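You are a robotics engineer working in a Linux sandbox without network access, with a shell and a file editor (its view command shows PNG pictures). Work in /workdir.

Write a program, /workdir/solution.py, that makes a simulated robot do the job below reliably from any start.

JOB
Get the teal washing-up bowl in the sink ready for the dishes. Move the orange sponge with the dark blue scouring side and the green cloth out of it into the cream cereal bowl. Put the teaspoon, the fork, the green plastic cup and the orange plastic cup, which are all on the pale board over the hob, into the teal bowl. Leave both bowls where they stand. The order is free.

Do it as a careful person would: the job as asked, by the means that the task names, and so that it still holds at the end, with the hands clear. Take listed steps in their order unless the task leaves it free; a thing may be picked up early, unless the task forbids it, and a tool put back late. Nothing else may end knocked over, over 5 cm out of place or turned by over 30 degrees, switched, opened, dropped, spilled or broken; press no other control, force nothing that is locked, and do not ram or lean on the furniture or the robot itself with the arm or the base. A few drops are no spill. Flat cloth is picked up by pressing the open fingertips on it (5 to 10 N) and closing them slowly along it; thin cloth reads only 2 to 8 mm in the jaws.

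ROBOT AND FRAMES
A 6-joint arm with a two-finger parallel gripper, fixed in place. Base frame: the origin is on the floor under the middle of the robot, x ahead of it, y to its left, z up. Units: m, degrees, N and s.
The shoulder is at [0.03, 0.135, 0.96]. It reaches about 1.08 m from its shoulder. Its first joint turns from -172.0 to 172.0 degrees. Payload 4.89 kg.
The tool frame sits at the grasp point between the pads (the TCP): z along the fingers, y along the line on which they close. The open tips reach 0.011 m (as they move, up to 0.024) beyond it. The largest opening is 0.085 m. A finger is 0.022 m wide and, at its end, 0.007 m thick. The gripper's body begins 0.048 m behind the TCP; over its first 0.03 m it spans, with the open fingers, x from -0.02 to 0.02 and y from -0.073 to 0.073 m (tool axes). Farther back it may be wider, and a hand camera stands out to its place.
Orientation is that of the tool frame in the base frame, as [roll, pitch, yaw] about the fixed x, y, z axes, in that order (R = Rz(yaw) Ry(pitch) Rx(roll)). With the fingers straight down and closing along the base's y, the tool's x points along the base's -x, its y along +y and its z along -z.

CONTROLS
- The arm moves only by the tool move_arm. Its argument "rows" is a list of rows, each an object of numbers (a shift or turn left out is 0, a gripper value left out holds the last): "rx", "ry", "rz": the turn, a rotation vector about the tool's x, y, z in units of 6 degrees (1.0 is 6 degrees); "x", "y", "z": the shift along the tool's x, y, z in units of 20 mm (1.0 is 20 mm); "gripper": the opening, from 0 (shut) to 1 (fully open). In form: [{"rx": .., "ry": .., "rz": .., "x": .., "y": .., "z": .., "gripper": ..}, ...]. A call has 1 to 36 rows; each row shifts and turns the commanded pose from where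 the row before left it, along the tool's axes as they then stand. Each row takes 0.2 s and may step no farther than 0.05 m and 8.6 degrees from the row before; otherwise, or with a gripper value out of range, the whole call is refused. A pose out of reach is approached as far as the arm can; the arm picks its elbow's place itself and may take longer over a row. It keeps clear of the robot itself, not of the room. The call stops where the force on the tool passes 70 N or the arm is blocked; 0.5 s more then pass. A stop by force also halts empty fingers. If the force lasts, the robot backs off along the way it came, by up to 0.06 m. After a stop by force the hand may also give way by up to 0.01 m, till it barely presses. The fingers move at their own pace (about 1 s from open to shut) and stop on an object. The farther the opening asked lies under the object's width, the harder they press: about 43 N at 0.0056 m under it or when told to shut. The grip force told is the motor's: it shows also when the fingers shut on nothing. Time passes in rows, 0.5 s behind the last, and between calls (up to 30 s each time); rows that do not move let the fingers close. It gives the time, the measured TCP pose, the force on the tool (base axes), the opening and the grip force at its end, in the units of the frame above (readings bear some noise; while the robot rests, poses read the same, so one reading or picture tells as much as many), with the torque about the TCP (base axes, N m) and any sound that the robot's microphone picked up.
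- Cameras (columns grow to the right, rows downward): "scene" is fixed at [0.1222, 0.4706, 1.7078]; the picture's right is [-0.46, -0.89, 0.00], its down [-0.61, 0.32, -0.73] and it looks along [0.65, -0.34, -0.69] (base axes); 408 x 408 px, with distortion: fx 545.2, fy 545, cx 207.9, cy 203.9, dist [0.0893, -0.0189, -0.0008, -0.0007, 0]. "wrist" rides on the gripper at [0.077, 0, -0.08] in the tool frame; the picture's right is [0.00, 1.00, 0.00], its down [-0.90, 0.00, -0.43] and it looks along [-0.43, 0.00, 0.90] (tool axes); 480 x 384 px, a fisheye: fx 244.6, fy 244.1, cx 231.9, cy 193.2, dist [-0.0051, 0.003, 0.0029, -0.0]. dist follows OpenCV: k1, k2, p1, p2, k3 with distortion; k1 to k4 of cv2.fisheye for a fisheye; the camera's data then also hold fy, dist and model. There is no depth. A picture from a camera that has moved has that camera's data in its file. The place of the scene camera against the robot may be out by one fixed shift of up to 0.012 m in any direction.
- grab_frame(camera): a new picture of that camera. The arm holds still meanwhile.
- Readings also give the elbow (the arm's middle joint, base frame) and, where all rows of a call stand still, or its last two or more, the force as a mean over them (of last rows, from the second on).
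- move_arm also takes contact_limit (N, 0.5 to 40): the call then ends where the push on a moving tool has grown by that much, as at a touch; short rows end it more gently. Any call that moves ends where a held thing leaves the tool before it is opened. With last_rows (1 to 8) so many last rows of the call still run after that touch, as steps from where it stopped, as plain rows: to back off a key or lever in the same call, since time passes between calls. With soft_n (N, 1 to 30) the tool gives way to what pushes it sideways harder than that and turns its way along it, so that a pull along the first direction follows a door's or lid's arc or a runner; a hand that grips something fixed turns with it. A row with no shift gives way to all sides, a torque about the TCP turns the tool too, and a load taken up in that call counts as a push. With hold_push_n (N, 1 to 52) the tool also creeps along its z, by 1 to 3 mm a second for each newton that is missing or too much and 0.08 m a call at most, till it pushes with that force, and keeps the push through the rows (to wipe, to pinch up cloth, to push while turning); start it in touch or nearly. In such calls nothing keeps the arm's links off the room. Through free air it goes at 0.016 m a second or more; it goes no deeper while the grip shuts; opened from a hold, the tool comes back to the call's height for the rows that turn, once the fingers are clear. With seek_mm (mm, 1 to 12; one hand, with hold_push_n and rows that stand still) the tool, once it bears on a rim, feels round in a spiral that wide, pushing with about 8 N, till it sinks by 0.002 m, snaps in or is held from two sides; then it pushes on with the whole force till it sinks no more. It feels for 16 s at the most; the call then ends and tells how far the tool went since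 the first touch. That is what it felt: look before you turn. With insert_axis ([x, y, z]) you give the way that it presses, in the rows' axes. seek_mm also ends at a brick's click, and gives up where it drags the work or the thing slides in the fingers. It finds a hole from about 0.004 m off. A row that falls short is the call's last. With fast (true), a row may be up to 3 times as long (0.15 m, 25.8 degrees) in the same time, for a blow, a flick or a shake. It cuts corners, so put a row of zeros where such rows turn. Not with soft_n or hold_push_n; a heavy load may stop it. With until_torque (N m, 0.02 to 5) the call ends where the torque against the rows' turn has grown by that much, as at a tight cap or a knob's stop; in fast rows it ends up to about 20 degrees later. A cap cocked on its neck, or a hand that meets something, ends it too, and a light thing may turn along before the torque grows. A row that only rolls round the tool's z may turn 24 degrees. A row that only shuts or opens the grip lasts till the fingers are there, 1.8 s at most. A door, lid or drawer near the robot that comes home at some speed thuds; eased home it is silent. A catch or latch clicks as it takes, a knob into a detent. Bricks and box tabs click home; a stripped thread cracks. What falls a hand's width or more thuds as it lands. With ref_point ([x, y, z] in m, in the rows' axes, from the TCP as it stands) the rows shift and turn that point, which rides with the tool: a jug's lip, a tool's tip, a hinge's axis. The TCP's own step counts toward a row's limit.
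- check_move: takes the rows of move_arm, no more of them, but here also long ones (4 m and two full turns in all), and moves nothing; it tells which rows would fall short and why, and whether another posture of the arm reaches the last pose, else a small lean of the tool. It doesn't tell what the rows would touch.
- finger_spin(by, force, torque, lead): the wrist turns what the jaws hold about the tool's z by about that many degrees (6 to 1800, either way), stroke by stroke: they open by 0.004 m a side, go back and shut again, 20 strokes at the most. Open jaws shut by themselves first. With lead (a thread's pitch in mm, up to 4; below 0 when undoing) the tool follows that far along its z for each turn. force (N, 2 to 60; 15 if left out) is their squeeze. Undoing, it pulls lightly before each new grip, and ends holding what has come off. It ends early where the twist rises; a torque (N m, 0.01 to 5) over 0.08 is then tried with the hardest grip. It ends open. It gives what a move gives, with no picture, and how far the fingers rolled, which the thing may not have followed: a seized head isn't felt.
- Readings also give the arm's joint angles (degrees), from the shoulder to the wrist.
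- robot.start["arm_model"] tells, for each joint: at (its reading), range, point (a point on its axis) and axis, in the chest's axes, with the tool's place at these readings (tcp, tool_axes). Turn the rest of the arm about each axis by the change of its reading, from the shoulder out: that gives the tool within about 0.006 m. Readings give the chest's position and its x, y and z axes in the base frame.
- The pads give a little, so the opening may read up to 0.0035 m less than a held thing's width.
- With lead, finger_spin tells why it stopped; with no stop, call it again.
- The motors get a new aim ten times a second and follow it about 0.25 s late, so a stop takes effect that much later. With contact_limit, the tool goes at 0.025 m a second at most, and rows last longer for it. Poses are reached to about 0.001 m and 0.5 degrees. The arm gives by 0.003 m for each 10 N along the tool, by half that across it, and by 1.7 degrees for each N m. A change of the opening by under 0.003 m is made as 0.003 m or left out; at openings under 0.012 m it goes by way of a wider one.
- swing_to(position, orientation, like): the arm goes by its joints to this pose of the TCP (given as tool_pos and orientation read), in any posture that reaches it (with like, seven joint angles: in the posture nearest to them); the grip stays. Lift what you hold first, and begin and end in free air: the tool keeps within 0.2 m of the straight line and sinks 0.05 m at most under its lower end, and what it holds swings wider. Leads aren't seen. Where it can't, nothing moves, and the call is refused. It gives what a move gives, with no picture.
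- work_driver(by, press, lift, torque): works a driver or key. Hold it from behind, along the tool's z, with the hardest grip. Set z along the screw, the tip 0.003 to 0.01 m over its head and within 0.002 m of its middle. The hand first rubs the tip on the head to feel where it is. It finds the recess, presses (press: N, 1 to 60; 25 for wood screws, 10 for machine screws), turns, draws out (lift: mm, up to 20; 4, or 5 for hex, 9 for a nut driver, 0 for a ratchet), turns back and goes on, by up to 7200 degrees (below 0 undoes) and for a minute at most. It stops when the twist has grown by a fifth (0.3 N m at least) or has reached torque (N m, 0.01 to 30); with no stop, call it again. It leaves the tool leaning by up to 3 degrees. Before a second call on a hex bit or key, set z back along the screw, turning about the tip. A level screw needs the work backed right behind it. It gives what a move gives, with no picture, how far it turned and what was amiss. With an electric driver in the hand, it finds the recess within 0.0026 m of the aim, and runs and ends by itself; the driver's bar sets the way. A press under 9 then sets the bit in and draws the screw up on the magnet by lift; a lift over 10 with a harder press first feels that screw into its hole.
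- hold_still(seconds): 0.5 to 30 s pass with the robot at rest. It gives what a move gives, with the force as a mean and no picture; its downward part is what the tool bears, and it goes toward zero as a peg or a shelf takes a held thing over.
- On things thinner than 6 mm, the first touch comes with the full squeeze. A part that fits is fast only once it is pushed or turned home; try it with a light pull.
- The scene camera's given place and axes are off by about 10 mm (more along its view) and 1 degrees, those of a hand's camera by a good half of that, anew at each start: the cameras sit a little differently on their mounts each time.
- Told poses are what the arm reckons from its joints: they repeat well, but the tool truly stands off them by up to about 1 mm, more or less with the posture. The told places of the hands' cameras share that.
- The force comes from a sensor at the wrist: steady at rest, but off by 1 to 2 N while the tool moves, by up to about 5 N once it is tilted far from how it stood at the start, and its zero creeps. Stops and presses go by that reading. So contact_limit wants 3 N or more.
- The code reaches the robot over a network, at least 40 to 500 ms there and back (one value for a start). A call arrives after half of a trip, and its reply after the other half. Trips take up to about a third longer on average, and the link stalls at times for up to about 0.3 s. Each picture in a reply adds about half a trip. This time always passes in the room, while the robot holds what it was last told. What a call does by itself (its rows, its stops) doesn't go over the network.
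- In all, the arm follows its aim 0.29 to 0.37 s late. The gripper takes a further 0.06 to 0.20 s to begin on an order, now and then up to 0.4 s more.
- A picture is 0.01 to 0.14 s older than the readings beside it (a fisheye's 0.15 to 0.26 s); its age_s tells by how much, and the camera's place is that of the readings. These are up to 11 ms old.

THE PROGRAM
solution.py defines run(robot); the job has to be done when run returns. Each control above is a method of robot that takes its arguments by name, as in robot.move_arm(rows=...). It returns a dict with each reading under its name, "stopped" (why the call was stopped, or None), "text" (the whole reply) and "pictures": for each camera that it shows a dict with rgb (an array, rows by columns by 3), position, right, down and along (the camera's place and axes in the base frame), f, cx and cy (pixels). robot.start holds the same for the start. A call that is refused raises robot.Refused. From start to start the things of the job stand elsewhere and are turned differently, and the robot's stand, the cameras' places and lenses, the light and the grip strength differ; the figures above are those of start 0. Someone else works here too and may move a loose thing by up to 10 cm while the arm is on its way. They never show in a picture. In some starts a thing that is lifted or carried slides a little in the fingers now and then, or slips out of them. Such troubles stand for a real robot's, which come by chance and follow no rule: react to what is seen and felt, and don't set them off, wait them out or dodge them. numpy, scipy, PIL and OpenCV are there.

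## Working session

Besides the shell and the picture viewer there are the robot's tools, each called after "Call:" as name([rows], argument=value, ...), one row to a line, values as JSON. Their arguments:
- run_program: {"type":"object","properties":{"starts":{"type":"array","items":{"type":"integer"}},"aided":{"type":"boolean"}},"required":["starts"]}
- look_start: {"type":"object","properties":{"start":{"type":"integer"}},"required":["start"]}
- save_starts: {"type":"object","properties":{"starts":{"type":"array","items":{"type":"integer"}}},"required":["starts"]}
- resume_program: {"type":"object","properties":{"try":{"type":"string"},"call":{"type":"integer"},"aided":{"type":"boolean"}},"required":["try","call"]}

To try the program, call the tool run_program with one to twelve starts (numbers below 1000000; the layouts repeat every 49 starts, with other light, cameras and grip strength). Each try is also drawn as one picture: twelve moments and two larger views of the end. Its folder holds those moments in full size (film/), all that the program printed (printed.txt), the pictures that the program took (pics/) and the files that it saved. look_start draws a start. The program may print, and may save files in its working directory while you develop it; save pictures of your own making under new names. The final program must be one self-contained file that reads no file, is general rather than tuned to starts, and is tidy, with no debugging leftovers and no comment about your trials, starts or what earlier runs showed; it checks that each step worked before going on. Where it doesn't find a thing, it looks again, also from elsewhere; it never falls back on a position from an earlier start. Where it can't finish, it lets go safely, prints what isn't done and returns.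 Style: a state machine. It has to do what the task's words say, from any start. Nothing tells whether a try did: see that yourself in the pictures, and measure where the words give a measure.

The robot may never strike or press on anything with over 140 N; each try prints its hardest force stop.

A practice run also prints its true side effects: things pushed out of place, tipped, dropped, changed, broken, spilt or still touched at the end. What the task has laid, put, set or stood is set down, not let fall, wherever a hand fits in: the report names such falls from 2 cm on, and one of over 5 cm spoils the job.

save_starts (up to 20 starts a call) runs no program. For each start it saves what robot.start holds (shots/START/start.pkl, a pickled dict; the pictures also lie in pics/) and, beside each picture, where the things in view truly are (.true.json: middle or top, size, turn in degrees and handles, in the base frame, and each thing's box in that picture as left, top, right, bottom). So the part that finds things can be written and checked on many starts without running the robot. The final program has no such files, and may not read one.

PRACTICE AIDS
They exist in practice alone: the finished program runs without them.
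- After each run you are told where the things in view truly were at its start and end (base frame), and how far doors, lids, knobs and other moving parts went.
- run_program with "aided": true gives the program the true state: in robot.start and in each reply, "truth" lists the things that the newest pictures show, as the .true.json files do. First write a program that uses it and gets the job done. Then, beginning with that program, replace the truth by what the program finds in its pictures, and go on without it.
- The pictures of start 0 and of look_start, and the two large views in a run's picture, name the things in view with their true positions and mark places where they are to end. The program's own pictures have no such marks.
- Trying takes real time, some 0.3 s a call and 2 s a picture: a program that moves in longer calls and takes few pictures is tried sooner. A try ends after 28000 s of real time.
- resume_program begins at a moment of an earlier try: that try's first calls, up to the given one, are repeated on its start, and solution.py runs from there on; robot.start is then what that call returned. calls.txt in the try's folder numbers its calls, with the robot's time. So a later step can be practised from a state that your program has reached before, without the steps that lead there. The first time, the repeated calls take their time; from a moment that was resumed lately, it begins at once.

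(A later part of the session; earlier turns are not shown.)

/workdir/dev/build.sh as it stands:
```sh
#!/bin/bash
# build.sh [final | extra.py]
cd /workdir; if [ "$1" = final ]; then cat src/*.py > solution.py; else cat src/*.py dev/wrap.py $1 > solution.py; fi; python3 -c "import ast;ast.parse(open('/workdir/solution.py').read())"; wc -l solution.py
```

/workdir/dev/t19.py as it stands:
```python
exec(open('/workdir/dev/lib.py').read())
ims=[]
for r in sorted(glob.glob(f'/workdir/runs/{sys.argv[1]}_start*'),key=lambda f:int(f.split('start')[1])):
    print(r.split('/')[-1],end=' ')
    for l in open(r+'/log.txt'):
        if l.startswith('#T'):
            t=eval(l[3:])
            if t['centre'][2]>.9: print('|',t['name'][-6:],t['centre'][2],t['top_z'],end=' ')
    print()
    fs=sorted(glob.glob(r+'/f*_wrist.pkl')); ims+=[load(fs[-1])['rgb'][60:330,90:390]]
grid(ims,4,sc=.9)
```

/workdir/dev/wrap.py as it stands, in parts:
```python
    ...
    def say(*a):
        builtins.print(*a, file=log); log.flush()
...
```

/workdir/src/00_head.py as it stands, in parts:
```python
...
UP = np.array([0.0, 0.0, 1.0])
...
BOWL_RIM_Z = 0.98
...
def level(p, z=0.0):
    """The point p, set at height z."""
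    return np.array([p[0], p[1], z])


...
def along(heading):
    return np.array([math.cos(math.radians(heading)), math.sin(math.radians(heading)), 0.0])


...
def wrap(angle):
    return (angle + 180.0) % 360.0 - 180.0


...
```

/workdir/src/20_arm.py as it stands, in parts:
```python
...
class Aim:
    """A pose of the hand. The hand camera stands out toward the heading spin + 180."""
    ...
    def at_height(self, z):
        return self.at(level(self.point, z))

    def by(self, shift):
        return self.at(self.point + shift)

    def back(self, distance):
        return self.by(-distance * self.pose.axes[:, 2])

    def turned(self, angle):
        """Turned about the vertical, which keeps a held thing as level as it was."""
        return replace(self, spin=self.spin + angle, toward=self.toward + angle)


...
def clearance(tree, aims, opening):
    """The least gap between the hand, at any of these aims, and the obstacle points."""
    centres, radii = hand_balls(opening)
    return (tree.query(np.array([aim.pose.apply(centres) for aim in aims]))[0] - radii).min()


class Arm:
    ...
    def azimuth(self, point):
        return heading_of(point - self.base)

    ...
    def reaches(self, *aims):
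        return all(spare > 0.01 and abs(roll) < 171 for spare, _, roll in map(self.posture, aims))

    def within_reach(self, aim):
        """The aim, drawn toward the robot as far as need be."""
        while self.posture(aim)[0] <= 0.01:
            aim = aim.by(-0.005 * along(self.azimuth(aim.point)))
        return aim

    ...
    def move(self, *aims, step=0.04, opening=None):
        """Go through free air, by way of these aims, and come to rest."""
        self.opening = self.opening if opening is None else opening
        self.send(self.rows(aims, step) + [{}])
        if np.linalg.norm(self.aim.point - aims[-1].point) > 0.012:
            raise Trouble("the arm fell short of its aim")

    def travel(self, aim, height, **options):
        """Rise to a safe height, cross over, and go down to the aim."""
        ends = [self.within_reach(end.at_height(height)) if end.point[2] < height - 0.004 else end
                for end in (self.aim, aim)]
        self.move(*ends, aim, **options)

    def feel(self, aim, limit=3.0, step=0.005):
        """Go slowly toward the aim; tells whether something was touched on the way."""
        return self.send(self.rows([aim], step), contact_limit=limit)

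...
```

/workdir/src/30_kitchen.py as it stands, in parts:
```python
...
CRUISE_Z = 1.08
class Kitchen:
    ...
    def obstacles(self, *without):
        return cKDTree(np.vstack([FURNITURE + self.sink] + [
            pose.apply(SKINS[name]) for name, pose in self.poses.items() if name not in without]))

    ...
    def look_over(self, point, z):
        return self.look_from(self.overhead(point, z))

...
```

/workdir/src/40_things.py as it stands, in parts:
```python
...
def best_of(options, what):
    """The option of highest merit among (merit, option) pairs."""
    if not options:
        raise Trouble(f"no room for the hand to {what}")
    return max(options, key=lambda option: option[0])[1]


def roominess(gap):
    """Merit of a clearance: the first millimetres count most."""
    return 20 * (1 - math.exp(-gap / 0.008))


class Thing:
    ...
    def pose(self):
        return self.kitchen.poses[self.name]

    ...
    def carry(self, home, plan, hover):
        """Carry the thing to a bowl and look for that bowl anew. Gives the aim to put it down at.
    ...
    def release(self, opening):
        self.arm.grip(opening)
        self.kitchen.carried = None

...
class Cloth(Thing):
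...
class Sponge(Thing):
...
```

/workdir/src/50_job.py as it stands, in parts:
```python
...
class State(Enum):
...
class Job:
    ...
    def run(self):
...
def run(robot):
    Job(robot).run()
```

View /workdir/viz/s.png

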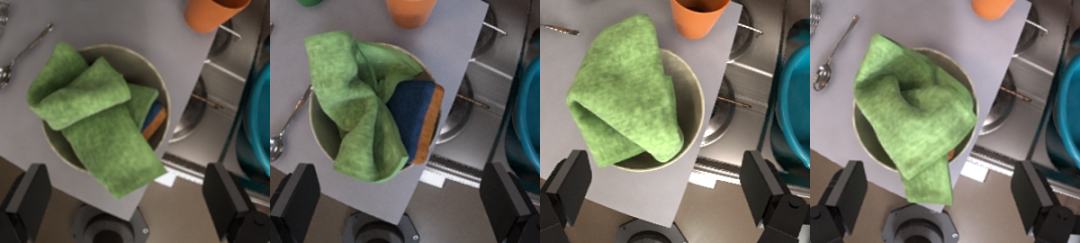

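```bash
cd /workdir && cat > dev/x3.py <<'EOF'


def experiment(job):
    V = int(os.getcwd().split('start')[-1]) % 4
    say('# variant', V)
    job.things = job.things[:2]
    def tell(k):
        k.look_over(k.bowl + [0, -.03, 0], 1.12)
        for t in job.box['truth']:
            if t['name'] in ('scouring sponge', 'microfibre cloth'): say('#T', t)
    def plan_lay(self, bowl):
        tree, options = self.kitchen.obstacles("bowl"), []
        lean, short = ((12, 0.042), (25, 0.048), (35, 0.048), (18, 0.055))[V]
        for toward, spin in itertools.product(range(-90, 136, 15), (-90, 90)):
            aim = Aim(level(bowl, 1.0) - short * along(toward), toward + spin, lean, toward)
            path = [aim, aim.back(0.06), aim.by(UP * 0.1)]
            if self.arm.reaches(*path):
                options.append((roominess(clearance(tree, path, 0.036) - 0.015) - abs(toward - 90) / 30 - abs(wrap(aim.spin)) / 30, aim))
        return best_of(options, "lay the sponge down")
    def splace(self):
        arm = self.arm
        aim = self.carry("bowl", self.plan_lay, lambda aim: aim.by(UP * 0.12))
        if V == 3:
            arm.move(aim.back(0.06).by(-.008 * along(aim.toward)), step=0.02)
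            arm.feel(aim.back(-0.012).by(.006 * along(aim.toward)), 6)
        else:
            arm.move(aim.back(0.05), step=0.02)
            arm.feel(aim.back(-0.018), 6)
        self.kitchen.carried = None
        upper = aim.pose.axes[:, 1] * np.sign(aim.pose.axes[2, 1])
        arm.move(arm.aim.by(0.008 * upper), step=0.003, opening=0.036)
        arm.move(arm.aim.back(0.05), step=0.01)
        tell(self.kitchen)
        bowl = self.kitchen.bowl
        p = Aim(level(bowl, 1.06) - 0.02 * along(aim.toward), aim.toward)
        arm.travel(p, 1.07, opening=0.033); arm.move(p.at_height(1.035)); arm.feel(p.at_height(0.96), 8); arm.move(p.at_height(CRUISE_Z), step=0.02)
        tell(self.kitchen)
    Sponge.plan_lay, Sponge.place = plan_lay, splace
    Sponge.arrived = Cloth.arrived = lambda self: True
    def place(self):
        arm, spin = self.arm, self.arm.azimuth(self.kitchen.bowl) - 160
        off = along(90)
        aim = self.carry("bowl", lambda bowl: Aim(level(bowl, 1.05), spin), lambda aim: aim.by(0.09 * along(spin)).at_height(self.CARRY_Z))
        above = Aim(level(aim.point, self.CARRY_Z - 0.02), spin, 10, spin + 160)
        arm.move(arm.within_reach(above), step=0.02)
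        low = aim.turned(60).at_height(BOWL_RIM_Z + 0.005).by(0.016 * off)
        arm.move(aim.by(.01 * off), low, step=0.008)
        arm.feel(low.at_height(0.94), 6)
        self.release(0.026)
        arm.move(low.at_height(1.07), step=0.02)
        tell(self.kitchen)
    Cloth.place = place
    job.review = job.park = lambda: State.DONE
    job.run()
EOF
dev/build.sh dev/x3.py
```

```text
1558 solution.py
```

Call:
run_program(starts=[8,9,10,11], aided=true)

```text
start 8: the program ran to its end; ended at 147 s after 66 calls; force stops 0; side effects: none; picture: runs/022_start8/film.png
truly, at the start (base frame, m): scouring sponge middle [0.845, -0.229, 0.819]; cereal bowl middle [0.67, 0.189, 0.946], turned -16.0 degrees; microfibre cloth middle [0.824, -0.138, 0.792], its own corners [[0.768, -0.074, 0.842], [0.739, -0.21, 0.805], [0.875, -0.146, 0.812], [0.897, -0.11, 0.824]], 41% lying open; teaspoon middle [0.717, 0.326, 0.919], turned 14.0 degrees; washing-up bowl middle [0.816, -0.161, 0.824], turned -87.0 degrees; fork middle [0.664, 0.396, 0.923], turned -175.0 degrees; plastic cup middle [0.855, 0.146, 0.962], turned -141.0 degrees; plastic cup middle [0.861, 0.422, 0.962], turned -71.0 degrees
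truly, at the end (base frame, m): scouring sponge middle [0.667, 0.156, 0.97]; cereal bowl middle [0.67, 0.188, 0.946], turned -16.0 degrees; microfibre cloth middle [0.682, 0.211, 0.966], its own corners [[0.663, 0.232, 0.936], [0.636, 0.198, 0.926], [0.687, 0.192, 0.923], [0.681, 0.239, 0.942]], 18% lying open; teaspoon middle [0.717, 0.326, 0.919], turned 14.0 degrees; washing-up bowl middle [0.816, -0.161, 0.824], turned -87.0 degrees; fork middle [0.664, 0.396, 0.923], turned -175.0 degrees; plastic cup middle [0.855, 0.146, 0.962], turned -141.0 degrees; plastic cup middle [0.861, 0.422, 0.962], turned -71.0 degrees; hob cover board middle [0.737, 0.279, 0.906], turned -93.0 degrees; rear ring knob middle [0.618, 0.19, 0.749], turned to 0.0 degrees (shut 0.0, open 150.0); front ring knob middle [0.618, 0.1, 0.749], turned to 0.0 degrees (shut 0.0, open 150.0); flame guard middle [0.982, 0.264, 0.978], turned to 94.0 degrees (shut 0.0, open 94.0); large ring knob middle [0.618, 0.28, 0.749], turned to 0.0 degrees (shut 0.0, open 150.0)
truly, parts that move: flame guard turns from 0 (shut) to 94 (open) degrees: 94 at the start, 94 to 94 on the way, 94 at the end; rear ring knob turns from 0 (shut) to 150 (open) degrees: 0 at the start, 0 to 0 on the way, 0 at the end; front ring knob turns from 0 (shut) to 150 (open) degrees: 0 at the start, 0 to 0 on the way, 0 at the end; large ring knob turns from 0 (shut) to 150 (open) degrees: 0 at the start, 0 to 0 on the way, 0 at the end; folding leaf turns from 0 (shut) to 165 (open) degrees: -0 at the start, -0 to -0 on the way, -0 at the end; sink plug's pull ring turns from 0 (shut) to 180 (open) degrees: -0 at the start, -0 to -0 on the way, -0 at the end; worktop lid turns from 0 (shut) to 97 (open) degrees: 97 at the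 start, 97 to 97 on the way, 97 at the end; tap spout turns from 0 (shut) to 90 (open) degrees: 0 at the start, 0 to 0 on the way, 0 at the end
The job is done.

start 9: the program ran to its end; ended at 158 s after 66 calls; force stops 0; side effects: none; picture: runs/022_start9/film.png
truly, at the start (base frame, m): scouring sponge middle [0.845, -0.229, 0.819]; cereal bowl middle [0.683, 0.156, 0.946], turned 10.0 degrees; microfibre cloth middle [0.824, -0.138, 0.792], its own corners [[0.768, -0.074, 0.842], [0.739, -0.21, 0.805], [0.875, -0.146, 0.812], [0.897, -0.11, 0.824]], 41% lying open; teaspoon middle [0.641, 0.303, 0.919], turned -167.0 degrees; washing-up bowl middle [0.816, -0.161, 0.824], turned -87.0 degrees; fork middle [0.747, 0.377, 0.923], turned -92.0 degrees; plastic cup middle [0.868, 0.121, 0.962], turned -2.0 degrees; plastic cup middle [0.88, 0.422, 0.962], turned 43.0 degrees
truly, at the end (base frame, m): scouring sponge middle [0.682, 0.127, 0.969]; cereal bowl middle [0.683, 0.155, 0.946], turned 9.0 degrees; microfibre cloth middle [0.687, 0.181, 0.969], its own corners [[0.661, 0.208, 0.949], [0.68, 0.142, 0.923], [0.719, 0.2, 0.951], [0.692, 0.212, 0.949]], 15% lying open; teaspoon middle [0.641, 0.303, 0.919], turned -167.0 degrees; washing-up bowl middle [0.816, -0.161, 0.824], turned -87.0 degrees; fork middle [0.747, 0.377, 0.923], turned -92.0 degrees; plastic cup middle [0.868, 0.121, 0.962], turned -2.0 degrees; plastic cup middle [0.88, 0.422, 0.962], turned 43.0 degrees; hob cover board middle [0.737, 0.279, 0.906], turned -93.0 degrees; front ring knob middle [0.618, 0.1, 0.749], turned to 0.0 degrees (shut 0.0, open 150.0); rear ring knob middle [0.618, 0.19, 0.749], turned to 0.0 degrees (shut 0.0, open 150.0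); flame guard middle [0.982, 0.264, 0.978], turned to 94.0 degrees (shut 0.0, open 94.0); large ring knob middle [0.618, 0.28, 0.749], turned to 0.0 degrees (shut 0.0, open 150.0); folding leaf middle [1.079, 0.0, 1.091], turned to -0.0 degrees (shut 0.0, open 165.0)
truly, parts that move: flame guard turns from 0 (shut) to 94 (open) degrees: 94 at the start, 94 to 94 on the way, 94 at the end; rear ring knob turns from 0 (shut) to 150 (open) degrees: 0 at the start, 0 to 0 on the way, 0 at the end; front ring knob turns from 0 (shut) to 150 (open) degrees: 0 at the start, 0 to 0 on the way, 0 at the end; folding leaf turns from 0 (shut) to 165 (open) degrees: -0 at the start, -0 to -0 on the way, -0 at the end; large ring knob turns from 0 (shut) to 150 (open) degrees: 0 at the start, 0 to 0 on the way, 0 at the end; tap spout turns from 0 (shut) to 90 (open) degrees: 0 at the start, 0 to 0 on the way, 0 at the end; sink plug's pull ring turns from 0 (shut) to 180 (open) degrees: -0 at the start, -0 to -0 on the way, -0 at the end; worktop lid turns from 0 (shut) to 97 (open) degrees: 97 at the start, 97 to 97 on the way, 97 at the end
The job is done.

start 10: the program ran to its end; ended at 162 s after 66 calls; force stops 0; side effects: none; picture: runs/022_start10/film.png
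truly, at the start (base frame, m): scouring sponge middle [0.845, -0.229, 0.819]; cereal bowl middle [0.709, 0.16, 0.946], turned 11.0 degrees; microfibre cloth middle [0.824, -0.138, 0.792], its own corners [[0.768, -0.074, 0.842], [0.739, -0.21, 0.805], [0.875, -0.146, 0.812], [0.897, -0.11, 0.824]], 41% lying open; teaspoon middle [0.787, 0.359, 0.919], turned -90.0 degrees; washing-up bowl middle [0.816, -0.16, 0.824], turned -87.0 degrees; fork middle [0.642, 0.388, 0.923], turned -6.0 degrees; plastic cup middle [0.86, 0.18, 0.962], turned -90.0 degrees; plastic cup middle [0.859, 0.393, 0.962], turned -1.0 degrees; hob cover board middle [0.737, 0.279, 0.906], turned -93.0 degrees
truly, at the end (base frame, m): scouring sponge middle [0.713, 0.136, 0.972]; cereal bowl middle [0.713, 0.166, 0.946], turned 6.0 degrees; microfibre cloth middle [0.723, 0.192, 0.967], its own corners [[0.712, 0.218, 0.948], [0.678, 0.149, 0.93], [0.743, 0.204, 0.938], [0.732, 0.213, 0.939]], 14% lying open; teaspoon middle [0.787, 0.359, 0.919], turned -90.0 degrees; washing-up bowl middle [0.816, -0.161, 0.824], turned -87.0 degrees; fork middle [0.642, 0.388, 0.923], turned -6.0 degrees; plastic cup middle [0.86, 0.18, 0.962], turned -90.0 degrees; plastic cup middle [0.859, 0.393, 0.962], turned -1.0 degrees; hob cover board middle [0.737, 0.279, 0.906], turned -93.0 degrees; flame guard middle [0.982, 0.264, 0.978], turned to 94.0 degrees (shut 0.0, open 94.0); folding leaf middle [1.079, 0.0, 1.091], turned to -0.0 degrees (shut 0.0, open 165.0)
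truly, parts that move: flame guard turns from 0 (shut) to 94 (open) degrees: 94 at the start, 94 to 94 on the way, 94 at the end; front ring knob turns from 0 (shut) to 150 (open) degrees: 0 at the start, 0 to 0 on the way, 0 at the end; folding leaf turns from 0 (shut) to 165 (open) degrees: -0 at the start, -0 to -0 on the way, -0 at the end; sink plug's pull ring turns from 0 (shut) to 180 (open) degrees: -0 at the start, -0 to -0 on the way, -0 at the end; worktop lid turns from 0 (shut) to 97 (open) degrees: 97 at the start, 97 to 97 on the way, 97 at the end; tap spout turns from 0 (shut) to 90 (open) degrees: 0 at the start, 0 to 0 on the way, 0 at the end; hot tap turns from 0 (shut) to 120 (open) degrees: 0 at the start, 0 to 0 on the way, 0 at the end; cold tap turns from 0 (shut) to 120 (open) degrees: 0 at the start, 0 to 0 on the way, 0 at the end
The job is done.

start 11: the program ran to its end; ended at 157 s after 66 calls; force stops 0; side effects: none; picture: runs/022_start11/film.png
truly, at the start (base frame, m): scouring sponge middle [0.945, -0.179, 0.819]; cereal bowl middle [0.79, 0.23, 0.946], turned -90.0 degrees; microfibre cloth middle [0.924, -0.088, 0.792], its own corners [[0.868, -0.024, 0.842], [0.839, -0.16, 0.805], [0.975, -0.096, 0.812], [0.997, -0.06, 0.824]], 41% lying open; teaspoon middle [0.724, 0.35, 0.919], turned 8.0 degrees; washing-up bowl middle [0.916, -0.111, 0.824], turned -87.0 degrees; fork middle [0.741, 0.427, 0.923], turned 167.0 degrees; plastic cup middle [0.929, 0.204, 0.962], turned -117.0 degrees; plastic cup middle [0.999, 0.422, 0.962], turned -1.0 degrees
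truly, at the end (base frame, m): scouring sponge middle [0.791, 0.194, 0.971]; cereal bowl middle [0.79, 0.23, 0.946], turned -90.0 degrees; microfibre cloth middle [0.802, 0.256, 0.965], its own corners [[0.753, 0.247, 0.931], [0.774, 0.187, 0.935], [0.879, 0.246, 0.988], [0.802, 0.264, 0.927]], 20% lying open; teaspoon middle [0.724, 0.35, 0.919], turned 8.0 degrees; washing-up bowl middle [0.916, -0.111, 0.824], turned -87.0 degrees; fork middle [0.741, 0.427, 0.923], turned 167.0 degrees; plastic cup middle [0.929, 0.204, 0.962], turned -117.0 degrees; plastic cup middle [0.999, 0.422, 0.962], turned -1.0 degrees; hob cover board middle [0.837, 0.329, 0.906], turned -93.0 degrees; flame guard middle [1.082, 0.314, 0.978], turned to 94.0 degrees (shut 0.0, open 94.0); folding leaf middle [1.179, 0.05, 1.091], turned to -0.0 degrees (shut 0.0, open 165.0)
truly, parts that move: flame guard turns from 0 (shut) to 94 (open) degrees: 94 at the start, 94 to 94 on the way, 94 at the end; rear ring knob turns from 0 (shut) to 150 (open) degrees: 0 at the start, 0 to 0 on the way, 0 at the end; front ring knob turns from 0 (shut) to 150 (open) degrees: 0 at the start, 0 to 0 on the way, 0 at the end; large ring knob turns from 0 (shut) to 150 (open) degrees: 0 at the start, 0 to 0 on the way, 0 at the end; folding leaf turns from 0 (shut) to 165 (open) degrees: -0 at the start, -0 to -0 on the way, -0 at the end; sink plug's pull ring turns from 0 (shut) to 180 (open) degrees: -0 at the start, -0 to -0 on the way, -0 at the end; worktop lid turns from 0 (shut) to 97 (open) degrees: 97 at the start, 97 to 97 on the way, 97 at the end; tap spout turns from 0 (shut) to 90 (open) degrees: 0 at the start, 0 to 0 on the way, 0 at the end
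The job is done.
```

```bash
cd /workdir && python3 dev/t19.py 022
```

```text
022_start8 |  cloth 0.959 1.012 | sponge 0.972 1.015 |  cloth 0.967 1.027 | sponge 0.97 1.014 |  cloth 0.966 1.025 
022_start9 |  cloth 0.957 1.004 | sponge 0.973 1.015 |  cloth 0.965 1.028 | sponge 0.969 1.008 |  cloth 0.969 1.035 
022_start10 |  cloth 0.955 0.995 | sponge 0.983 1.028 |  cloth 0.958 1.005 | sponge 0.972 1.009 |  cloth 0.967 1.018 
022_start11 |  cloth 0.96 1.015 | sponge 0.972 1.017 |  cloth 0.966 1.036 | sponge 0.971 1.012 |  cloth 0.965 1.035 
```

View /workdir/viz/s.png

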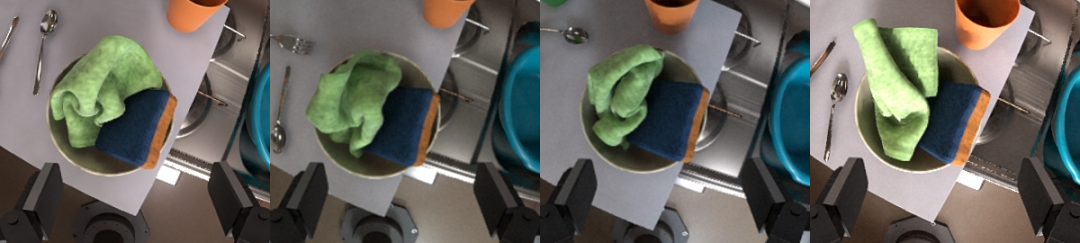

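```bash
cd /workdir && python3 - <<'EOF'
s=open('dev/x3.py').read()
s=s.replace("((12, 0.042), (25, 0.048), (35, 0.048), (18, 0.055))[V]","((18, 0.045), (18, 0.045), (27, 0.046), (22, 0.045))[V]")
s=s.replace("        if V == 3:\n            arm.move(aim.back(0.06)","        if False:\n            arm.move(aim.back(0.06)")
s=s.replace("""        p = Aim(level(bowl, 1.06) - 0.02 * along(aim.toward), aim.toward)
        arm.travel(p, 1.07, opening=0.033); arm.move(p.at_height(1.035)); arm.feel(p.at_height(0.96), 8); arm.move(p.at_height(CRUISE_Z), step=0.02)
""","""        p = Aim(level(bowl, 1.07) + (0.03, 0.03, 0.028, 0.02)[V] * along(aim.toward), aim.toward)
        arm.travel(p, 1.07, opening=(0.04, 0.04, 0.02, 0.05)[V]); arm.move(p.at_height(1.05)); arm.feel(p.at_height(0.95), 8); arm.move(p.at_height(CRUISE_Z), step=0.01)
""")
s=s.replace("low = aim.turned(60).at_height(BOWL_RIM_Z + 0.005).by(0.016 * off)\n        arm.move(aim.by(.01 * off), low, step=0.008)","o = (0.008, 0.0, 0.008, 0.01)[V]\n        low = aim.turned(120 if V == 3 else 60).at_height(BOWL_RIM_Z + 0.005).by(o * off)\n        arm.move(aim.by(o / 2 * off), low, step=0.008)")
open('dev/x3.py','w').write(s)
EOF
dev/build.sh dev/x3.py
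```

```text
1559 solution.py
```

Call:
run_program(starts=[12,13,14,15], aided=true)

```text
start 12: the program ran to its end; ended at 175 s after 66 calls; force stops 0; side effects: none; picture: runs/023_start12/film.png
truly, at the start (base frame, m): scouring sponge middle [0.895, -0.229, 0.819]; cereal bowl middle [0.741, 0.193, 0.946], turned 78.0 degrees; microfibre cloth middle [0.874, -0.138, 0.792], its own corners [[0.818, -0.074, 0.842], [0.789, -0.21, 0.805], [0.925, -0.146, 0.812], [0.947, -0.11, 0.824]], 41% lying open; teaspoon middle [0.722, 0.335, 0.919], turned -9.0 degrees; washing-up bowl middle [0.866, -0.16, 0.824], turned -87.0 degrees; fork middle [0.74, 0.42, 0.923], turned 0.0 degrees; plastic cup middle [0.925, 0.127, 0.962], turned 141.0 degrees; plastic cup middle [0.92, 0.403, 0.962], turned -122.0 degrees
truly, at the end (base frame, m): scouring sponge middle [0.743, 0.155, 0.983]; cereal bowl middle [0.742, 0.201, 0.946], turned 78.0 degrees; microfibre cloth middle [0.745, 0.218, 0.955], its own corners [[0.725, 0.233, 0.928], [0.712, 0.207, 0.927], [0.81, 0.199, 0.98], [0.763, 0.229, 0.926]], 16% lying open; teaspoon middle [0.722, 0.335, 0.919], turned -9.0 degrees; washing-up bowl middle [0.866, -0.161, 0.824], turned -87.0 degrees; fork middle [0.74, 0.42, 0.923], turned 0.0 degrees; plastic cup middle [0.925, 0.127, 0.962], turned 141.0 degrees; plastic cup middle [0.92, 0.403, 0.962], turned -122.0 degrees; hob cover board middle [0.787, 0.279, 0.906], turned -93.0 degrees; flame guard middle [1.032, 0.264, 0.978], turned to 94.0 degrees (shut 0.0, open 94.0); folding leaf middle [1.129, 0.0, 1.091], turned to -0.0 degrees (shut 0.0, open 165.0)
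truly, parts that move: flame guard turns from 0 (shut) to 94 (open) degrees: 94 at the start, 94 to 94 on the way, 94 at the end; rear ring knob turns from 0 (shut) to 150 (open) degrees: 0 at the start, 0 to 0 on the way, 0 at the end; front ring knob turns from 0 (shut) to 150 (open) degrees: 0 at the start, 0 to 0 on the way, 0 at the end; large ring knob turns from 0 (shut) to 150 (open) degrees: 0 at the start, 0 to 0 on the way, 0 at the end; folding leaf turns from 0 (shut) to 165 (open) degrees: -0 at the start, -0 to -0 on the way, -0 at the end; sink plug's pull ring turns from 0 (shut) to 180 (open) degrees: -0 at the start, -0 to -0 on the way, -0 at the end; worktop lid turns from 0 (shut) to 97 (open) degrees: 97 at the start, 97 to 97 on the way, 97 at the end; tap spout turns from 0 (shut) to 90 (open) degrees: 0 at the start, 0 to 0 on the way, 0 at the end
The job is done.

start 13: the program ran to its end; ended at 153 s after 66 calls; force stops 0; side effects: none; picture: runs/023_start13/film.png
truly, at the start (base frame, m): scouring sponge middle [0.845, -0.229, 0.819]; cereal bowl middle [0.69, 0.18, 0.946], turned -90.0 degrees; microfibre cloth middle [0.824, -0.138, 0.792], its own corners [[0.768, -0.074, 0.842], [0.739, -0.21, 0.805], [0.875, -0.146, 0.812], [0.897, -0.11, 0.824]], 41% lying open; teaspoon middle [0.619, 0.42, 0.919], turned 60.0 degrees; washing-up bowl middle [0.816, -0.161, 0.824], turned -87.0 degrees; fork middle [0.819, 0.444, 0.923], turned -174.0 degrees; plastic cup middle [0.873, 0.165, 0.962], turned 113.0 degrees; plastic cup middle [0.851, 0.298, 0.962], turned 104.0 degrees
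truly, at the end (base frame, m): scouring sponge middle [0.686, 0.149, 0.978]; cereal bowl middle [0.69, 0.189, 0.946], turned -92.0 degrees; microfibre cloth middle [0.695, 0.204, 0.956], its own corners [[0.665, 0.231, 0.938], [0.691, 0.145, 0.934], [0.712, 0.219, 0.928], [0.694, 0.234, 0.934]], 18% lying open; teaspoon middle [0.619, 0.42, 0.919], turned 60.0 degrees; washing-up bowl middle [0.816, -0.161, 0.824], turned -87.0 degrees; fork middle [0.819, 0.444, 0.923], turned -174.0 degrees; plastic cup middle [0.873, 0.165, 0.962], turned 113.0 degrees; plastic cup middle [0.851, 0.298, 0.962], turned 104.0 degrees; hob cover board middle [0.737, 0.279, 0.906], turned -93.0 degrees; flame guard middle [0.982, 0.264, 0.978], turned to 94.0 degrees (shut 0.0, open 94.0); front ring knob middle [0.618, 0.1, 0.749], turned to 0.0 degrees (shut 0.0, open 150.0); rear ring knob middle [0.618, 0.19, 0.749], turned to 0.0 degrees (shut 0.0, open 150.0); large ring knob middle [0.618, 0.28, 0.749], turned to 0.0 degrees (shut 0.0, open 150.0); folding leaf middle [1.079, 0.0, 1.091], turned to -0.0 degrees (shut 0.0, open 165.0)
truly, parts that move: flame guard turns from 0 (shut) to 94 (open) degrees: 94 at the start, 94 to 94 on the way, 94 at the end; rear ring knob turns from 0 (shut) to 150 (open) degrees: 0 at the start, 0 to 0 on the way, 0 at the end; front ring knob turns from 0 (shut) to 150 (open) degrees: 0 at the start, 0 to 0 on the way, 0 at the end; folding leaf turns from 0 (shut) to 165 (open) degrees: -0 at the start, -0 to -0 on the way, -0 at the end; large ring knob turns from 0 (shut) to 150 (open) degrees: 0 at the start, 0 to 0 on the way, 0 at the end; sink plug's pull ring turns from 0 (shut) to 180 (open) degrees: -0 at the start, -0 to -0 on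 the way, -0 at the end; worktop lid turns from 0 (shut) to 97 (open) degrees: 97 at the start, 97 to 97 on the way, 97 at the end; tap spout turns from 0 (shut) to 90 (open) degrees: 0 at the start, 0 to 0 on the way, 0 at the end
The job is done.

start 14: the program ran to its end; ended at 166 s after 66 calls; force stops 0; side effects: none; picture: runs/023_start14/film.png
truly, at the start (base frame, m): scouring sponge middle [0.945, -0.179, 0.819]; cereal bowl middle [0.799, 0.206, 0.946], turned -92.0 degrees; microfibre cloth middle [0.924, -0.088, 0.792], its own corners [[0.868, -0.024, 0.842], [0.839, -0.16, 0.805], [0.975, -0.096, 0.812], [0.997, -0.06, 0.824]], 41% lying open; teaspoon middle [0.965, 0.302, 0.919], turned 176.0 degrees; washing-up bowl middle [0.916, -0.111, 0.824], turned -87.0 degrees; fork middle [0.722, 0.353, 0.923], turned -156.0 degrees; plastic cup middle [0.99, 0.211, 0.962], turned -176.0 degrees; plastic cup middle [0.914, 0.449, 0.962], turned -104.0 degrees
truly, at the end (base frame, m): scouring sponge middle [0.798, 0.166, 0.986]; cereal bowl middle [0.803, 0.212, 0.946], turned -92.0 degrees; microfibre cloth middle [0.805, 0.229, 0.951], its own corners [[0.763, 0.196, 0.933], [0.806, 0.195, 0.923], [0.819, 0.231, 0.923], [0.778, 0.257, 0.94]], 18% lying open; teaspoon middle [0.965, 0.302, 0.919], turned 176.0 degrees; washing-up bowl middle [0.916, -0.111, 0.824], turned -87.0 degrees; fork middle [0.722, 0.353, 0.923], turned -156.0 degrees; plastic cup middle [0.99, 0.211, 0.962], turned -176.0 degrees; plastic cup middle [0.914, 0.449, 0.962], turned -104.0 degrees; hob cover board middle [0.837, 0.329, 0.906], turned -93.0 degrees; front ring knob middle [0.718, 0.15, 0.749], turned to 0.0 degrees (shut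 0.0, open 150.0); flame guard middle [1.082, 0.314, 0.978], turned to 94.0 degrees (shut 0.0, open 94.0); rear ring knob middle [0.718, 0.24, 0.749], turned to 0.0 degrees (shut 0.0, open 150.0); large ring knob middle [0.718, 0.33, 0.749], turned to 0.0 degrees (shut 0.0, open 150.0); folding leaf middle [1.179, 0.05, 1.091], turned to -0.0 degrees (shut 0.0, open 165.0)
truly, parts that move: flame guard turns from 0 (shut) to 94 (open) degrees: 94 at the start, 94 to 94 on the way, 94 at the end; front ring knob turns from 0 (shut) to 150 (open) degrees: 0 at the start, 0 to 0 on the way, 0 at the end; rear ring knob turns from 0 (shut) to 150 (open) degrees: 0 at the start, 0 to 0 on the way, 0 at the end; folding leaf turns from 0 (shut) to 165 (open) degrees: -0 at the start, -0 to -0 on the way, -0 at the end; large ring knob turns from 0 (shut) to 150 (open) degrees: 0 at the start, 0 to 0 on the way, 0 at the end; tap spout turns from 0 (shut) to 90 (open) degrees: 0 at the start, 0 to 0 on the way, 0 at the end; sink plug's pull ring turns from 0 (shut) to 180 (open) degrees: -0 at the start, -0 to -0 on the way, -0 at the end; worktop lid turns from 0 (shut) to 97 (open) degrees: 97 at the start, 97 to 97 on the way, 97 at the end
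The job is done.

start 15: the program ran to its end; ended at 152 s after 66 calls; force stops 0; side effects: none; picture: runs/023_start15/film.png
truly, at the start (base frame, m): scouring sponge middle [0.845, -0.229, 0.819]; cereal bowl middle [0.673, 0.149, 0.946], turned 175.0 degrees; microfibre cloth middle [0.824, -0.138, 0.792], its own corners [[0.768, -0.074, 0.842], [0.739, -0.21, 0.805], [0.875, -0.146, 0.812], [0.897, -0.11, 0.824]], 41% lying open; teaspoon middle [0.762, 0.325, 0.919], turned -16.0 degrees; washing-up bowl middle [0.816, -0.161, 0.824], turned -87.0 degrees; fork middle [0.675, 0.417, 0.923], turned -12.0 degrees; plastic cup middle [0.845, 0.137, 0.962], turned 15.0 degrees; plastic cup middle [0.867, 0.43, 0.962], turned -72.0 degrees
truly, at the end (base frame, m): scouring sponge middle [0.672, 0.109, 0.982]; cereal bowl middle [0.673, 0.152, 0.946], turned 176.0 degrees; microfibre cloth middle [0.676, 0.171, 0.957], its own corners [[0.637, 0.185, 0.938], [0.686, 0.118, 0.928], [0.688, 0.179, 0.923], [0.664, 0.195, 0.933]], 17% lying open; teaspoon middle [0.762, 0.325, 0.919], turned -16.0 degrees; washing-up bowl middle [0.816, -0.161, 0.824], turned -87.0 degrees; fork middle [0.675, 0.417, 0.923], turned -12.0 degrees; plastic cup middle [0.845, 0.137, 0.962], turned 15.0 degrees; plastic cup middle [0.867, 0.43, 0.962], turned -72.0 degrees; hob cover board middle [0.737, 0.279, 0.906], turned -93.0 degrees; flame guard middle [0.982, 0.264, 0.978], turned to 94.0 degrees (shut 0.0, open 94.0)
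truly, parts that move: flame guard turns from 0 (shut) to 94 (open) degrees: 94 at the start, 94 to 94 on the way, 94 at the end; rear ring knob turns from 0 (shut) to 150 (open) degrees: 0 at the start, 0 to 0 on the way, 0 at the end; front ring knob turns from 0 (shut) to 150 (open) degrees: 0 at the start, 0 to 0 on the way, 0 at the end; large ring knob turns from 0 (shut) to 150 (open) degrees: 0 at the start, 0 to 0 on the way, 0 at the end; folding leaf turns from 0 (shut) to 165 (open) degrees: -0 at the start, -0 to -0 on the way, -0 at the end; sink plug's pull ring turns from 0 (shut) to 180 (open) degrees: -0 at the start, -0 to -0 on the way, -0 at the end; worktop lid turns from 0 (shut) to 97 (open) degrees: 97 at the start, 97 to 97 on the way, 97 at the end; tap spout turns from 0 (shut) to 90 (open) degrees: 0 at the start, 0 to 0 on the way, 0 at the end
The job is done.
```

```bash
cd /workdir && python3 dev/t19.py 023
```

```text
023_start12 |  cloth 0.956 0.999 | sponge 0.979 1.021 |  cloth 0.963 1.017 | sponge 0.983 1.028 |  cloth 0.955 0.997 
023_start13 |  cloth 0.955 1.003 | sponge 0.976 1.017 |  cloth 0.961 1.012 | sponge 0.978 1.024 |  cloth 0.956 1.003 
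023_start14 |  cloth 0.96 1.015 | sponge 0.986 1.03 |  cloth 0.956 1.007 | sponge 0.986 1.027 |  cloth 0.951 0.998 
023_start15 |  cloth 0.958 1.02 | sponge 0.98 1.02 |  cloth 0.965 1.023 | sponge 0.982 1.028 |  cloth 0.957 1.011 
```

View /workdir/viz/s.png

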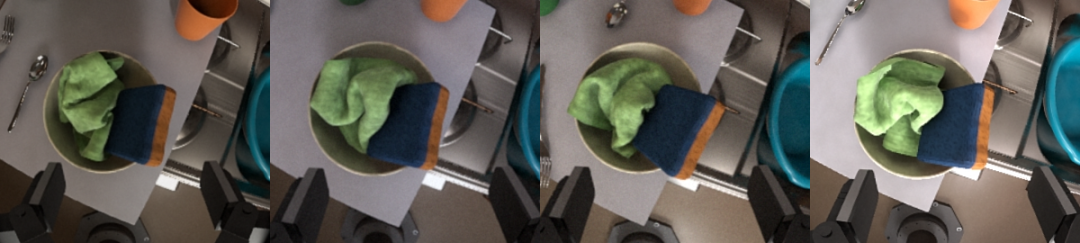

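```bash
cd /workdir && python3 - <<'EOF'
s=open('dev/x3.py').read()
s=s.replace("((18, 0.045), (18, 0.045), (27, 0.046), (22, 0.045))[V]","((15, 0.042), (22, 0.044), (15, 0.04), (15, 0.042))[V]")
a=s.index("        p = Aim(level(bowl, 1.07) + (0.03"); b=s.index("    Sponge.plan_lay")
s=s[:a]+'''        for o, w, sp, z, f in ([(-.02, .033, 0, .96, 8), (.032, .035, 0, .955, 6)], [(.032, .035, 0, .955, 6), (-.02, .033, 0, .96, 8)], [(.034, .035, 0, .955, 6)], [(.006, .045, -90, .955, 10)])[V]:
            p = Aim(level(bowl, 1.07) + o * along(aim.toward), aim.toward + sp)
            arm.travel(p, 1.07, opening=w); arm.move(p.at_height(1.05)); arm.feel(p.at_height(z), f); arm.move(p.at_height(CRUISE_Z), step=0.01)
            tell(self.kitchen)
'''+s[b:]
s=s.replace("o = (0.008, 0.0, 0.008, 0.01)[V]","o = (0.016, 0.016, 0.02, 0.016)[V]").replace("aim.turned(120 if V == 3 else 60)","aim.turned(60)").replace("o / 2 * off","0.6 * o * off")
open('dev/x3.py','w').write(s)
EOF
dev/build.sh dev/x3.py
```

```text
1560 solution.py
```

Call:
run_program(starts=[16,17,18,19], aided=true)

```text
start 16: the program ran to its end; ended at 179 s after 74 calls; force stops 0; side effects: none; picture: runs/024_start16/film.png
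truly, at the start (base frame, m): scouring sponge middle [0.945, -0.279, 0.819]; cereal bowl middle [0.822, 0.13, 0.946], turned 86.0 degrees; microfibre cloth middle [0.924, -0.188, 0.792], its own corners [[0.868, -0.124, 0.842], [0.839, -0.26, 0.805], [0.975, -0.196, 0.812], [0.997, -0.16, 0.824]], 41% lying open; teaspoon middle [0.676, 0.21, 0.919], turned 98.0 degrees; washing-up bowl middle [0.916, -0.211, 0.824], turned -87.0 degrees; fork middle [0.796, 0.379, 0.923], turned -17.0 degrees; plastic cup middle [0.978, 0.102, 0.962], turned -114.0 degrees; plastic cup middle [0.961, 0.306, 0.962], turned 143.0 degrees
truly, at the end (base frame, m): scouring sponge middle [0.818, 0.089, 0.985]; cereal bowl middle [0.824, 0.135, 0.946], turned 84.0 degrees; microfibre cloth middle [0.827, 0.143, 0.954], its own corners [[0.804, 0.121, 0.923], [0.803, 0.12, 0.928], [0.864, 0.164, 0.938], [0.833, 0.147, 0.922]], 17% lying open; teaspoon middle [0.676, 0.21, 0.919], turned 98.0 degrees; washing-up bowl middle [0.916, -0.211, 0.824], turned -87.0 degrees; fork middle [0.796, 0.379, 0.923], turned -17.0 degrees; plastic cup middle [0.978, 0.102, 0.962], turned -114.0 degrees; plastic cup middle [0.961, 0.306, 0.962], turned 143.0 degrees; hob cover board middle [0.837, 0.229, 0.906], turned -93.0 degrees; flame guard middle [1.082, 0.214, 0.978], turned to 94.0 degrees (shut 0.0, open 94.0); folding leaf middle [1.179, -0.05, 1.091], turned to -0.0 degrees (shut 0.0, open 165.0)
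truly, parts that move: flame guard turns from 0 (shut) to 94 (open) degrees: 94 at the start, 94 to 94 on the way, 94 at the end; folding leaf turns from 0 (shut) to 165 (open) degrees: -0 at the start, -0 to -0 on the way, -0 at the end; front ring knob turns from 0 (shut) to 150 (open) degrees: 0 at the start, 0 to 0 on the way, 0 at the end; rear ring knob turns from 0 (shut) to 150 (open) degrees: 0 at the start, 0 to 0 on the way, 0 at the end; large ring knob turns from 0 (shut) to 150 (open) degrees: 0 at the start, 0 to 0 on the way, 0 at the end; tap spout turns from 0 (shut) to 90 (open) degrees: 0 at the start, 0 to 0 on the way, 0 at the end; worktop lid turns from 0 (shut) to 97 (open) degrees: 97 at the start, 97 to 97 on the way, 97 at the end; sink plug's pull ring turns from 0 (shut) to 180 (open) degrees: -0 at the start, -0 to -0 on the way, -0 at the end
The job is done.

start 17: the program ran to its end; ended at 185 s after 74 calls; force stops 0; side effects: none; picture: runs/024_start17/film.png
truly, at the start (base frame, m): scouring sponge middle [0.945, -0.179, 0.819]; cereal bowl middle [0.801, 0.22, 0.946], turned 157.0 degrees; microfibre cloth middle [0.924, -0.088, 0.792], its own corners [[0.868, -0.024, 0.842], [0.839, -0.16, 0.805], [0.975, -0.096, 0.812], [0.997, -0.06, 0.824]], 41% lying open; teaspoon middle [0.732, 0.391, 0.919], turned 168.0 degrees; washing-up bowl middle [0.916, -0.111, 0.824], turned -87.0 degrees; fork middle [0.829, 0.479, 0.923], turned -18.0 degrees; plastic cup middle [0.98, 0.223, 0.962], turned 138.0 degrees; plastic cup middle [0.98, 0.369, 0.962], turned -54.0 degrees
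truly, at the end (base frame, m): scouring sponge middle [0.804, 0.189, 0.975]; cereal bowl middle [0.804, 0.228, 0.946], turned 152.0 degrees; microfibre cloth middle [0.81, 0.251, 0.958], its own corners [[0.799, 0.195, 0.925], [0.815, 0.197, 0.929], [0.828, 0.219, 0.934], [0.842, 0.218, 0.929]], 20% lying open; teaspoon middle [0.732, 0.391, 0.919], turned 168.0 degrees; washing-up bowl middle [0.916, -0.111, 0.824], turned -87.0 degrees; fork middle [0.829, 0.479, 0.923], turned -18.0 degrees; plastic cup middle [0.98, 0.223, 0.962], turned 138.0 degrees; plastic cup middle [0.98, 0.369, 0.962], turned -54.0 degrees; hob cover board middle [0.837, 0.329, 0.906], turned -93.0 degrees; flame guard middle [1.082, 0.314, 0.978], turned to 94.0 degrees (shut 0.0, open 94.0); front ring knob middle [0.718, 0.15, 0.749], turned to 0.0 degrees (shut 0.0, open 150.0); rear ring knob middle [0.718, 0.24, 0.749], turned to 0.0 degrees (shut 0.0, open 150.0); large ring knob middle [0.718, 0.33, 0.749], turned to 0.0 degrees (shut 0.0, open 150.0); folding leaf middle [1.179, 0.05, 1.091], turned to -0.0 degrees (shut 0.0, open 165.0)
truly, parts that move: flame guard turns from 0 (shut) to 94 (open) degrees: 94 at the start, 94 to 94 on the way, 94 at the end; front ring knob turns from 0 (shut) to 150 (open) degrees: 0 at the start, 0 to 0 on the way, 0 at the end; rear ring knob turns from 0 (shut) to 150 (open) degrees: 0 at the start, 0 to 0 on the way, 0 at the end; folding leaf turns from 0 (shut) to 165 (open) degrees: -0 at the start, -0 to -0 on the way, -0 at the end; large ring knob turns from 0 (shut) to 150 (open) degrees: 0 at the start, 0 to 0 on the way, 0 at the end; tap spout turns from 0 (shut) to 90 (open) degrees: 0 at the start, 0 to 0 on the way, 0 at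 the end; sink plug's pull ring turns from 0 (shut) to 180 (open) degrees: -0 at the start, -0 to -0 on the way, -0 at the end; worktop lid turns from 0 (shut) to 97 (open) degrees: 97 at the start, 97 to 97 on the way, 97 at the end
The job is done.

start 18: the program ran to its end; ended at 162 s after 66 calls; force stops 0; side effects: none; picture: runs/024_start18/film.png
truly, at the start (base frame, m): scouring sponge middle [0.945, -0.229, 0.819]; cereal bowl middle [0.767, 0.193, 0.946], turned 117.0 degrees; microfibre cloth middle [0.924, -0.138, 0.792], its own corners [[0.868, -0.074, 0.842], [0.839, -0.21, 0.805], [0.975, -0.146, 0.812], [0.997, -0.11, 0.824]], 41% lying open; teaspoon middle [0.823, 0.346, 0.919], turned 8.0 degrees; washing-up bowl middle [0.916, -0.16, 0.824], turned -87.0 degrees; fork middle [0.759, 0.435, 0.923], turned 10.0 degrees; plastic cup middle [0.963, 0.142, 0.962], turned -69.0 degrees; plastic cup middle [0.982, 0.355, 0.962], turned -133.0 degrees
truly, at the end (base frame, m): scouring sponge middle [0.767, 0.171, 0.981]; cereal bowl middle [0.771, 0.205, 0.946], turned 115.0 degrees; microfibre cloth middle [0.781, 0.22, 0.957], its own corners [[0.762, 0.229, 0.923], [0.719, 0.191, 0.943], [0.801, 0.226, 0.934], [0.784, 0.213, 0.922]], 21% lying open; teaspoon middle [0.823, 0.346, 0.919], turned 8.0 degrees; washing-up bowl middle [0.916, -0.161, 0.824], turned -87.0 degrees; fork middle [0.759, 0.435, 0.923], turned 10.0 degrees; plastic cup middle [0.963, 0.142, 0.962], turned -69.0 degrees; plastic cup middle [0.982, 0.355, 0.962], turned -133.0 degrees; hob cover board middle [0.837, 0.279, 0.906], turned -93.0 degrees; rear ring knob middle [0.718, 0.19, 0.749], turned to 0.0 degrees (shut 0.0,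 open 150.0); front ring knob middle [0.718, 0.1, 0.749], turned to 0.0 degrees (shut 0.0, open 150.0); flame guard middle [1.082, 0.264, 0.978], turned to 94.0 degrees (shut 0.0, open 94.0); large ring knob middle [0.718, 0.28, 0.749], turned to 0.0 degrees (shut 0.0, open 150.0)
truly, parts that move: flame guard turns from 0 (shut) to 94 (open) degrees: 94 at the start, 94 to 94 on the way, 94 at the end; front ring knob turns from 0 (shut) to 150 (open) degrees: 0 at the start, 0 to 0 on the way, 0 at the end; rear ring knob turns from 0 (shut) to 150 (open) degrees: 0 at the start, 0 to 0 on the way, 0 at the end; folding leaf turns from 0 (shut) to 165 (open) degrees: -0 at the start, -0 to -0 on the way, -0 at the end; large ring knob turns from 0 (shut) to 150 (open) degrees: 0 at the start, 0 to 0 on the way, 0 at the end; sink plug's pull ring turns from 0 (shut) to 180 (open) degrees: -0 at the start, -0 to -0 on the way, -0 at the end; worktop lid turns from 0 (shut) to 97 (open) degrees: 97 at the start, 97 to 97 on the way, 97 at the end; tap spout turns from 0 (shut) to 90 (open) degrees: 0 at the start, 0 to 0 on the way, 0 at the end
The job is done.

start 19: the program ran to its end; ended at 148 s after 63 calls; force stops 0; side effects: none; picture: runs/024_start19/film.png
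truly, at the start (base frame, m): scouring sponge middle [0.845, -0.179, 0.819]; cereal bowl middle [0.69, 0.23, 0.946], turned -90.0 degrees; microfibre cloth middle [0.824, -0.088, 0.792], its own corners [[0.768, -0.024, 0.842], [0.739, -0.16, 0.805], [0.875, -0.096, 0.812], [0.897, -0.06, 0.824]], 41% lying open; teaspoon middle [0.754, 0.383, 0.919], turned 137.0 degrees; washing-up bowl middle [0.816, -0.111, 0.824], turned -87.0 degrees; fork middle [0.577, 0.452, 0.923], turned -98.0 degrees; plastic cup middle [0.862, 0.202, 0.962], turned 78.0 degrees; plastic cup middle [0.894, 0.344, 0.962], turned 174.0 degrees
truly, at the end (base frame, m): scouring sponge middle [0.689, 0.207, 0.971]; cereal bowl middle [0.691, 0.239, 0.946], turned -91.0 degrees; microfibre cloth middle [0.696, 0.258, 0.963], its own corners [[0.674, 0.285, 0.939], [0.703, 0.211, 0.924], [0.712, 0.28, 0.935], [0.695, 0.287, 0.938]], 16% lying open; teaspoon middle [0.754, 0.383, 0.919], turned 137.0 degrees; washing-up bowl middle [0.816, -0.111, 0.824], turned -87.0 degrees; fork middle [0.577, 0.452, 0.923], turned -98.0 degrees; plastic cup middle [0.862, 0.202, 0.962], turned 78.0 degrees; plastic cup middle [0.894, 0.344, 0.962], turned 174.0 degrees; hob cover board middle [0.737, 0.329, 0.906], turned -93.0 degrees; flame guard middle [0.982, 0.314, 0.978], turned to 94.0 degrees (shut 0.0, open 94.0); folding leaf middle [1.079, 0.05, 1.091], turned to -0.0 degrees (shut 0.0, open 165.0)
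truly, parts that move: flame guard turns from 0 (shut) to 94 (open) degrees: 94 at the start, 94 to 94 on the way, 94 at the end; rear ring knob turns from 0 (shut) to 150 (open) degrees: 0 at the start, 0 to 0 on the way, 0 at the end; front ring knob turns from 0 (shut) to 150 (open) degrees: 0 at the start, 0 to 0 on the way, 0 at the end; large ring knob turns from 0 (shut) to 150 (open) degrees: 0 at the start, 0 to 0 on the way, 0 at the end; folding leaf turns from 0 (shut) to 165 (open) degrees: -0 at the start, -0 to -0 on the way, -0 at the end; sink plug's pull ring turns from 0 (shut) to 180 (open) degrees: -0 at the start, -0 to -0 on the way, -0 at the end; tap spout turns from 0 (shut) to 90 (open) degrees: 0 at the start, 0 to 0 on the way, 0 at the end; hot tap turns from 0 (shut) to 120 (open) degrees: 0 at the start, 0 to 0 on the way, 0 at the end
The job is done.
```

```bash
cd /workdir && python3 dev/t19.py 024
```

```text
024_start16 |  cloth 0.959 1.014 | sponge 0.977 1.02 |  cloth 0.961 1.01 | sponge 0.971 1.011 |  cloth 0.965 1.009 | sponge 0.985 1.028 |  cloth 0.954 1.01 
024_start17 |  cloth 0.959 1.01 | sponge 0.972 1.016 |  cloth 0.964 1.014 | sponge 0.979 1.024 |  cloth 0.952 1.004 | sponge 0.975 1.019 |  cloth 0.958 1.005 
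024_start18 |  cloth 0.958 1.012 | sponge 0.972 1.015 |  cloth 0.97 1.027 | sponge 0.981 1.035 |  cloth 0.957 1.005 
024_start19 |  cloth 0.96 1.009 | sponge 0.974 1.015 |  cloth 0.964 1.019 | sponge 0.971 1.012 |  cloth 0.963 1.012 
```

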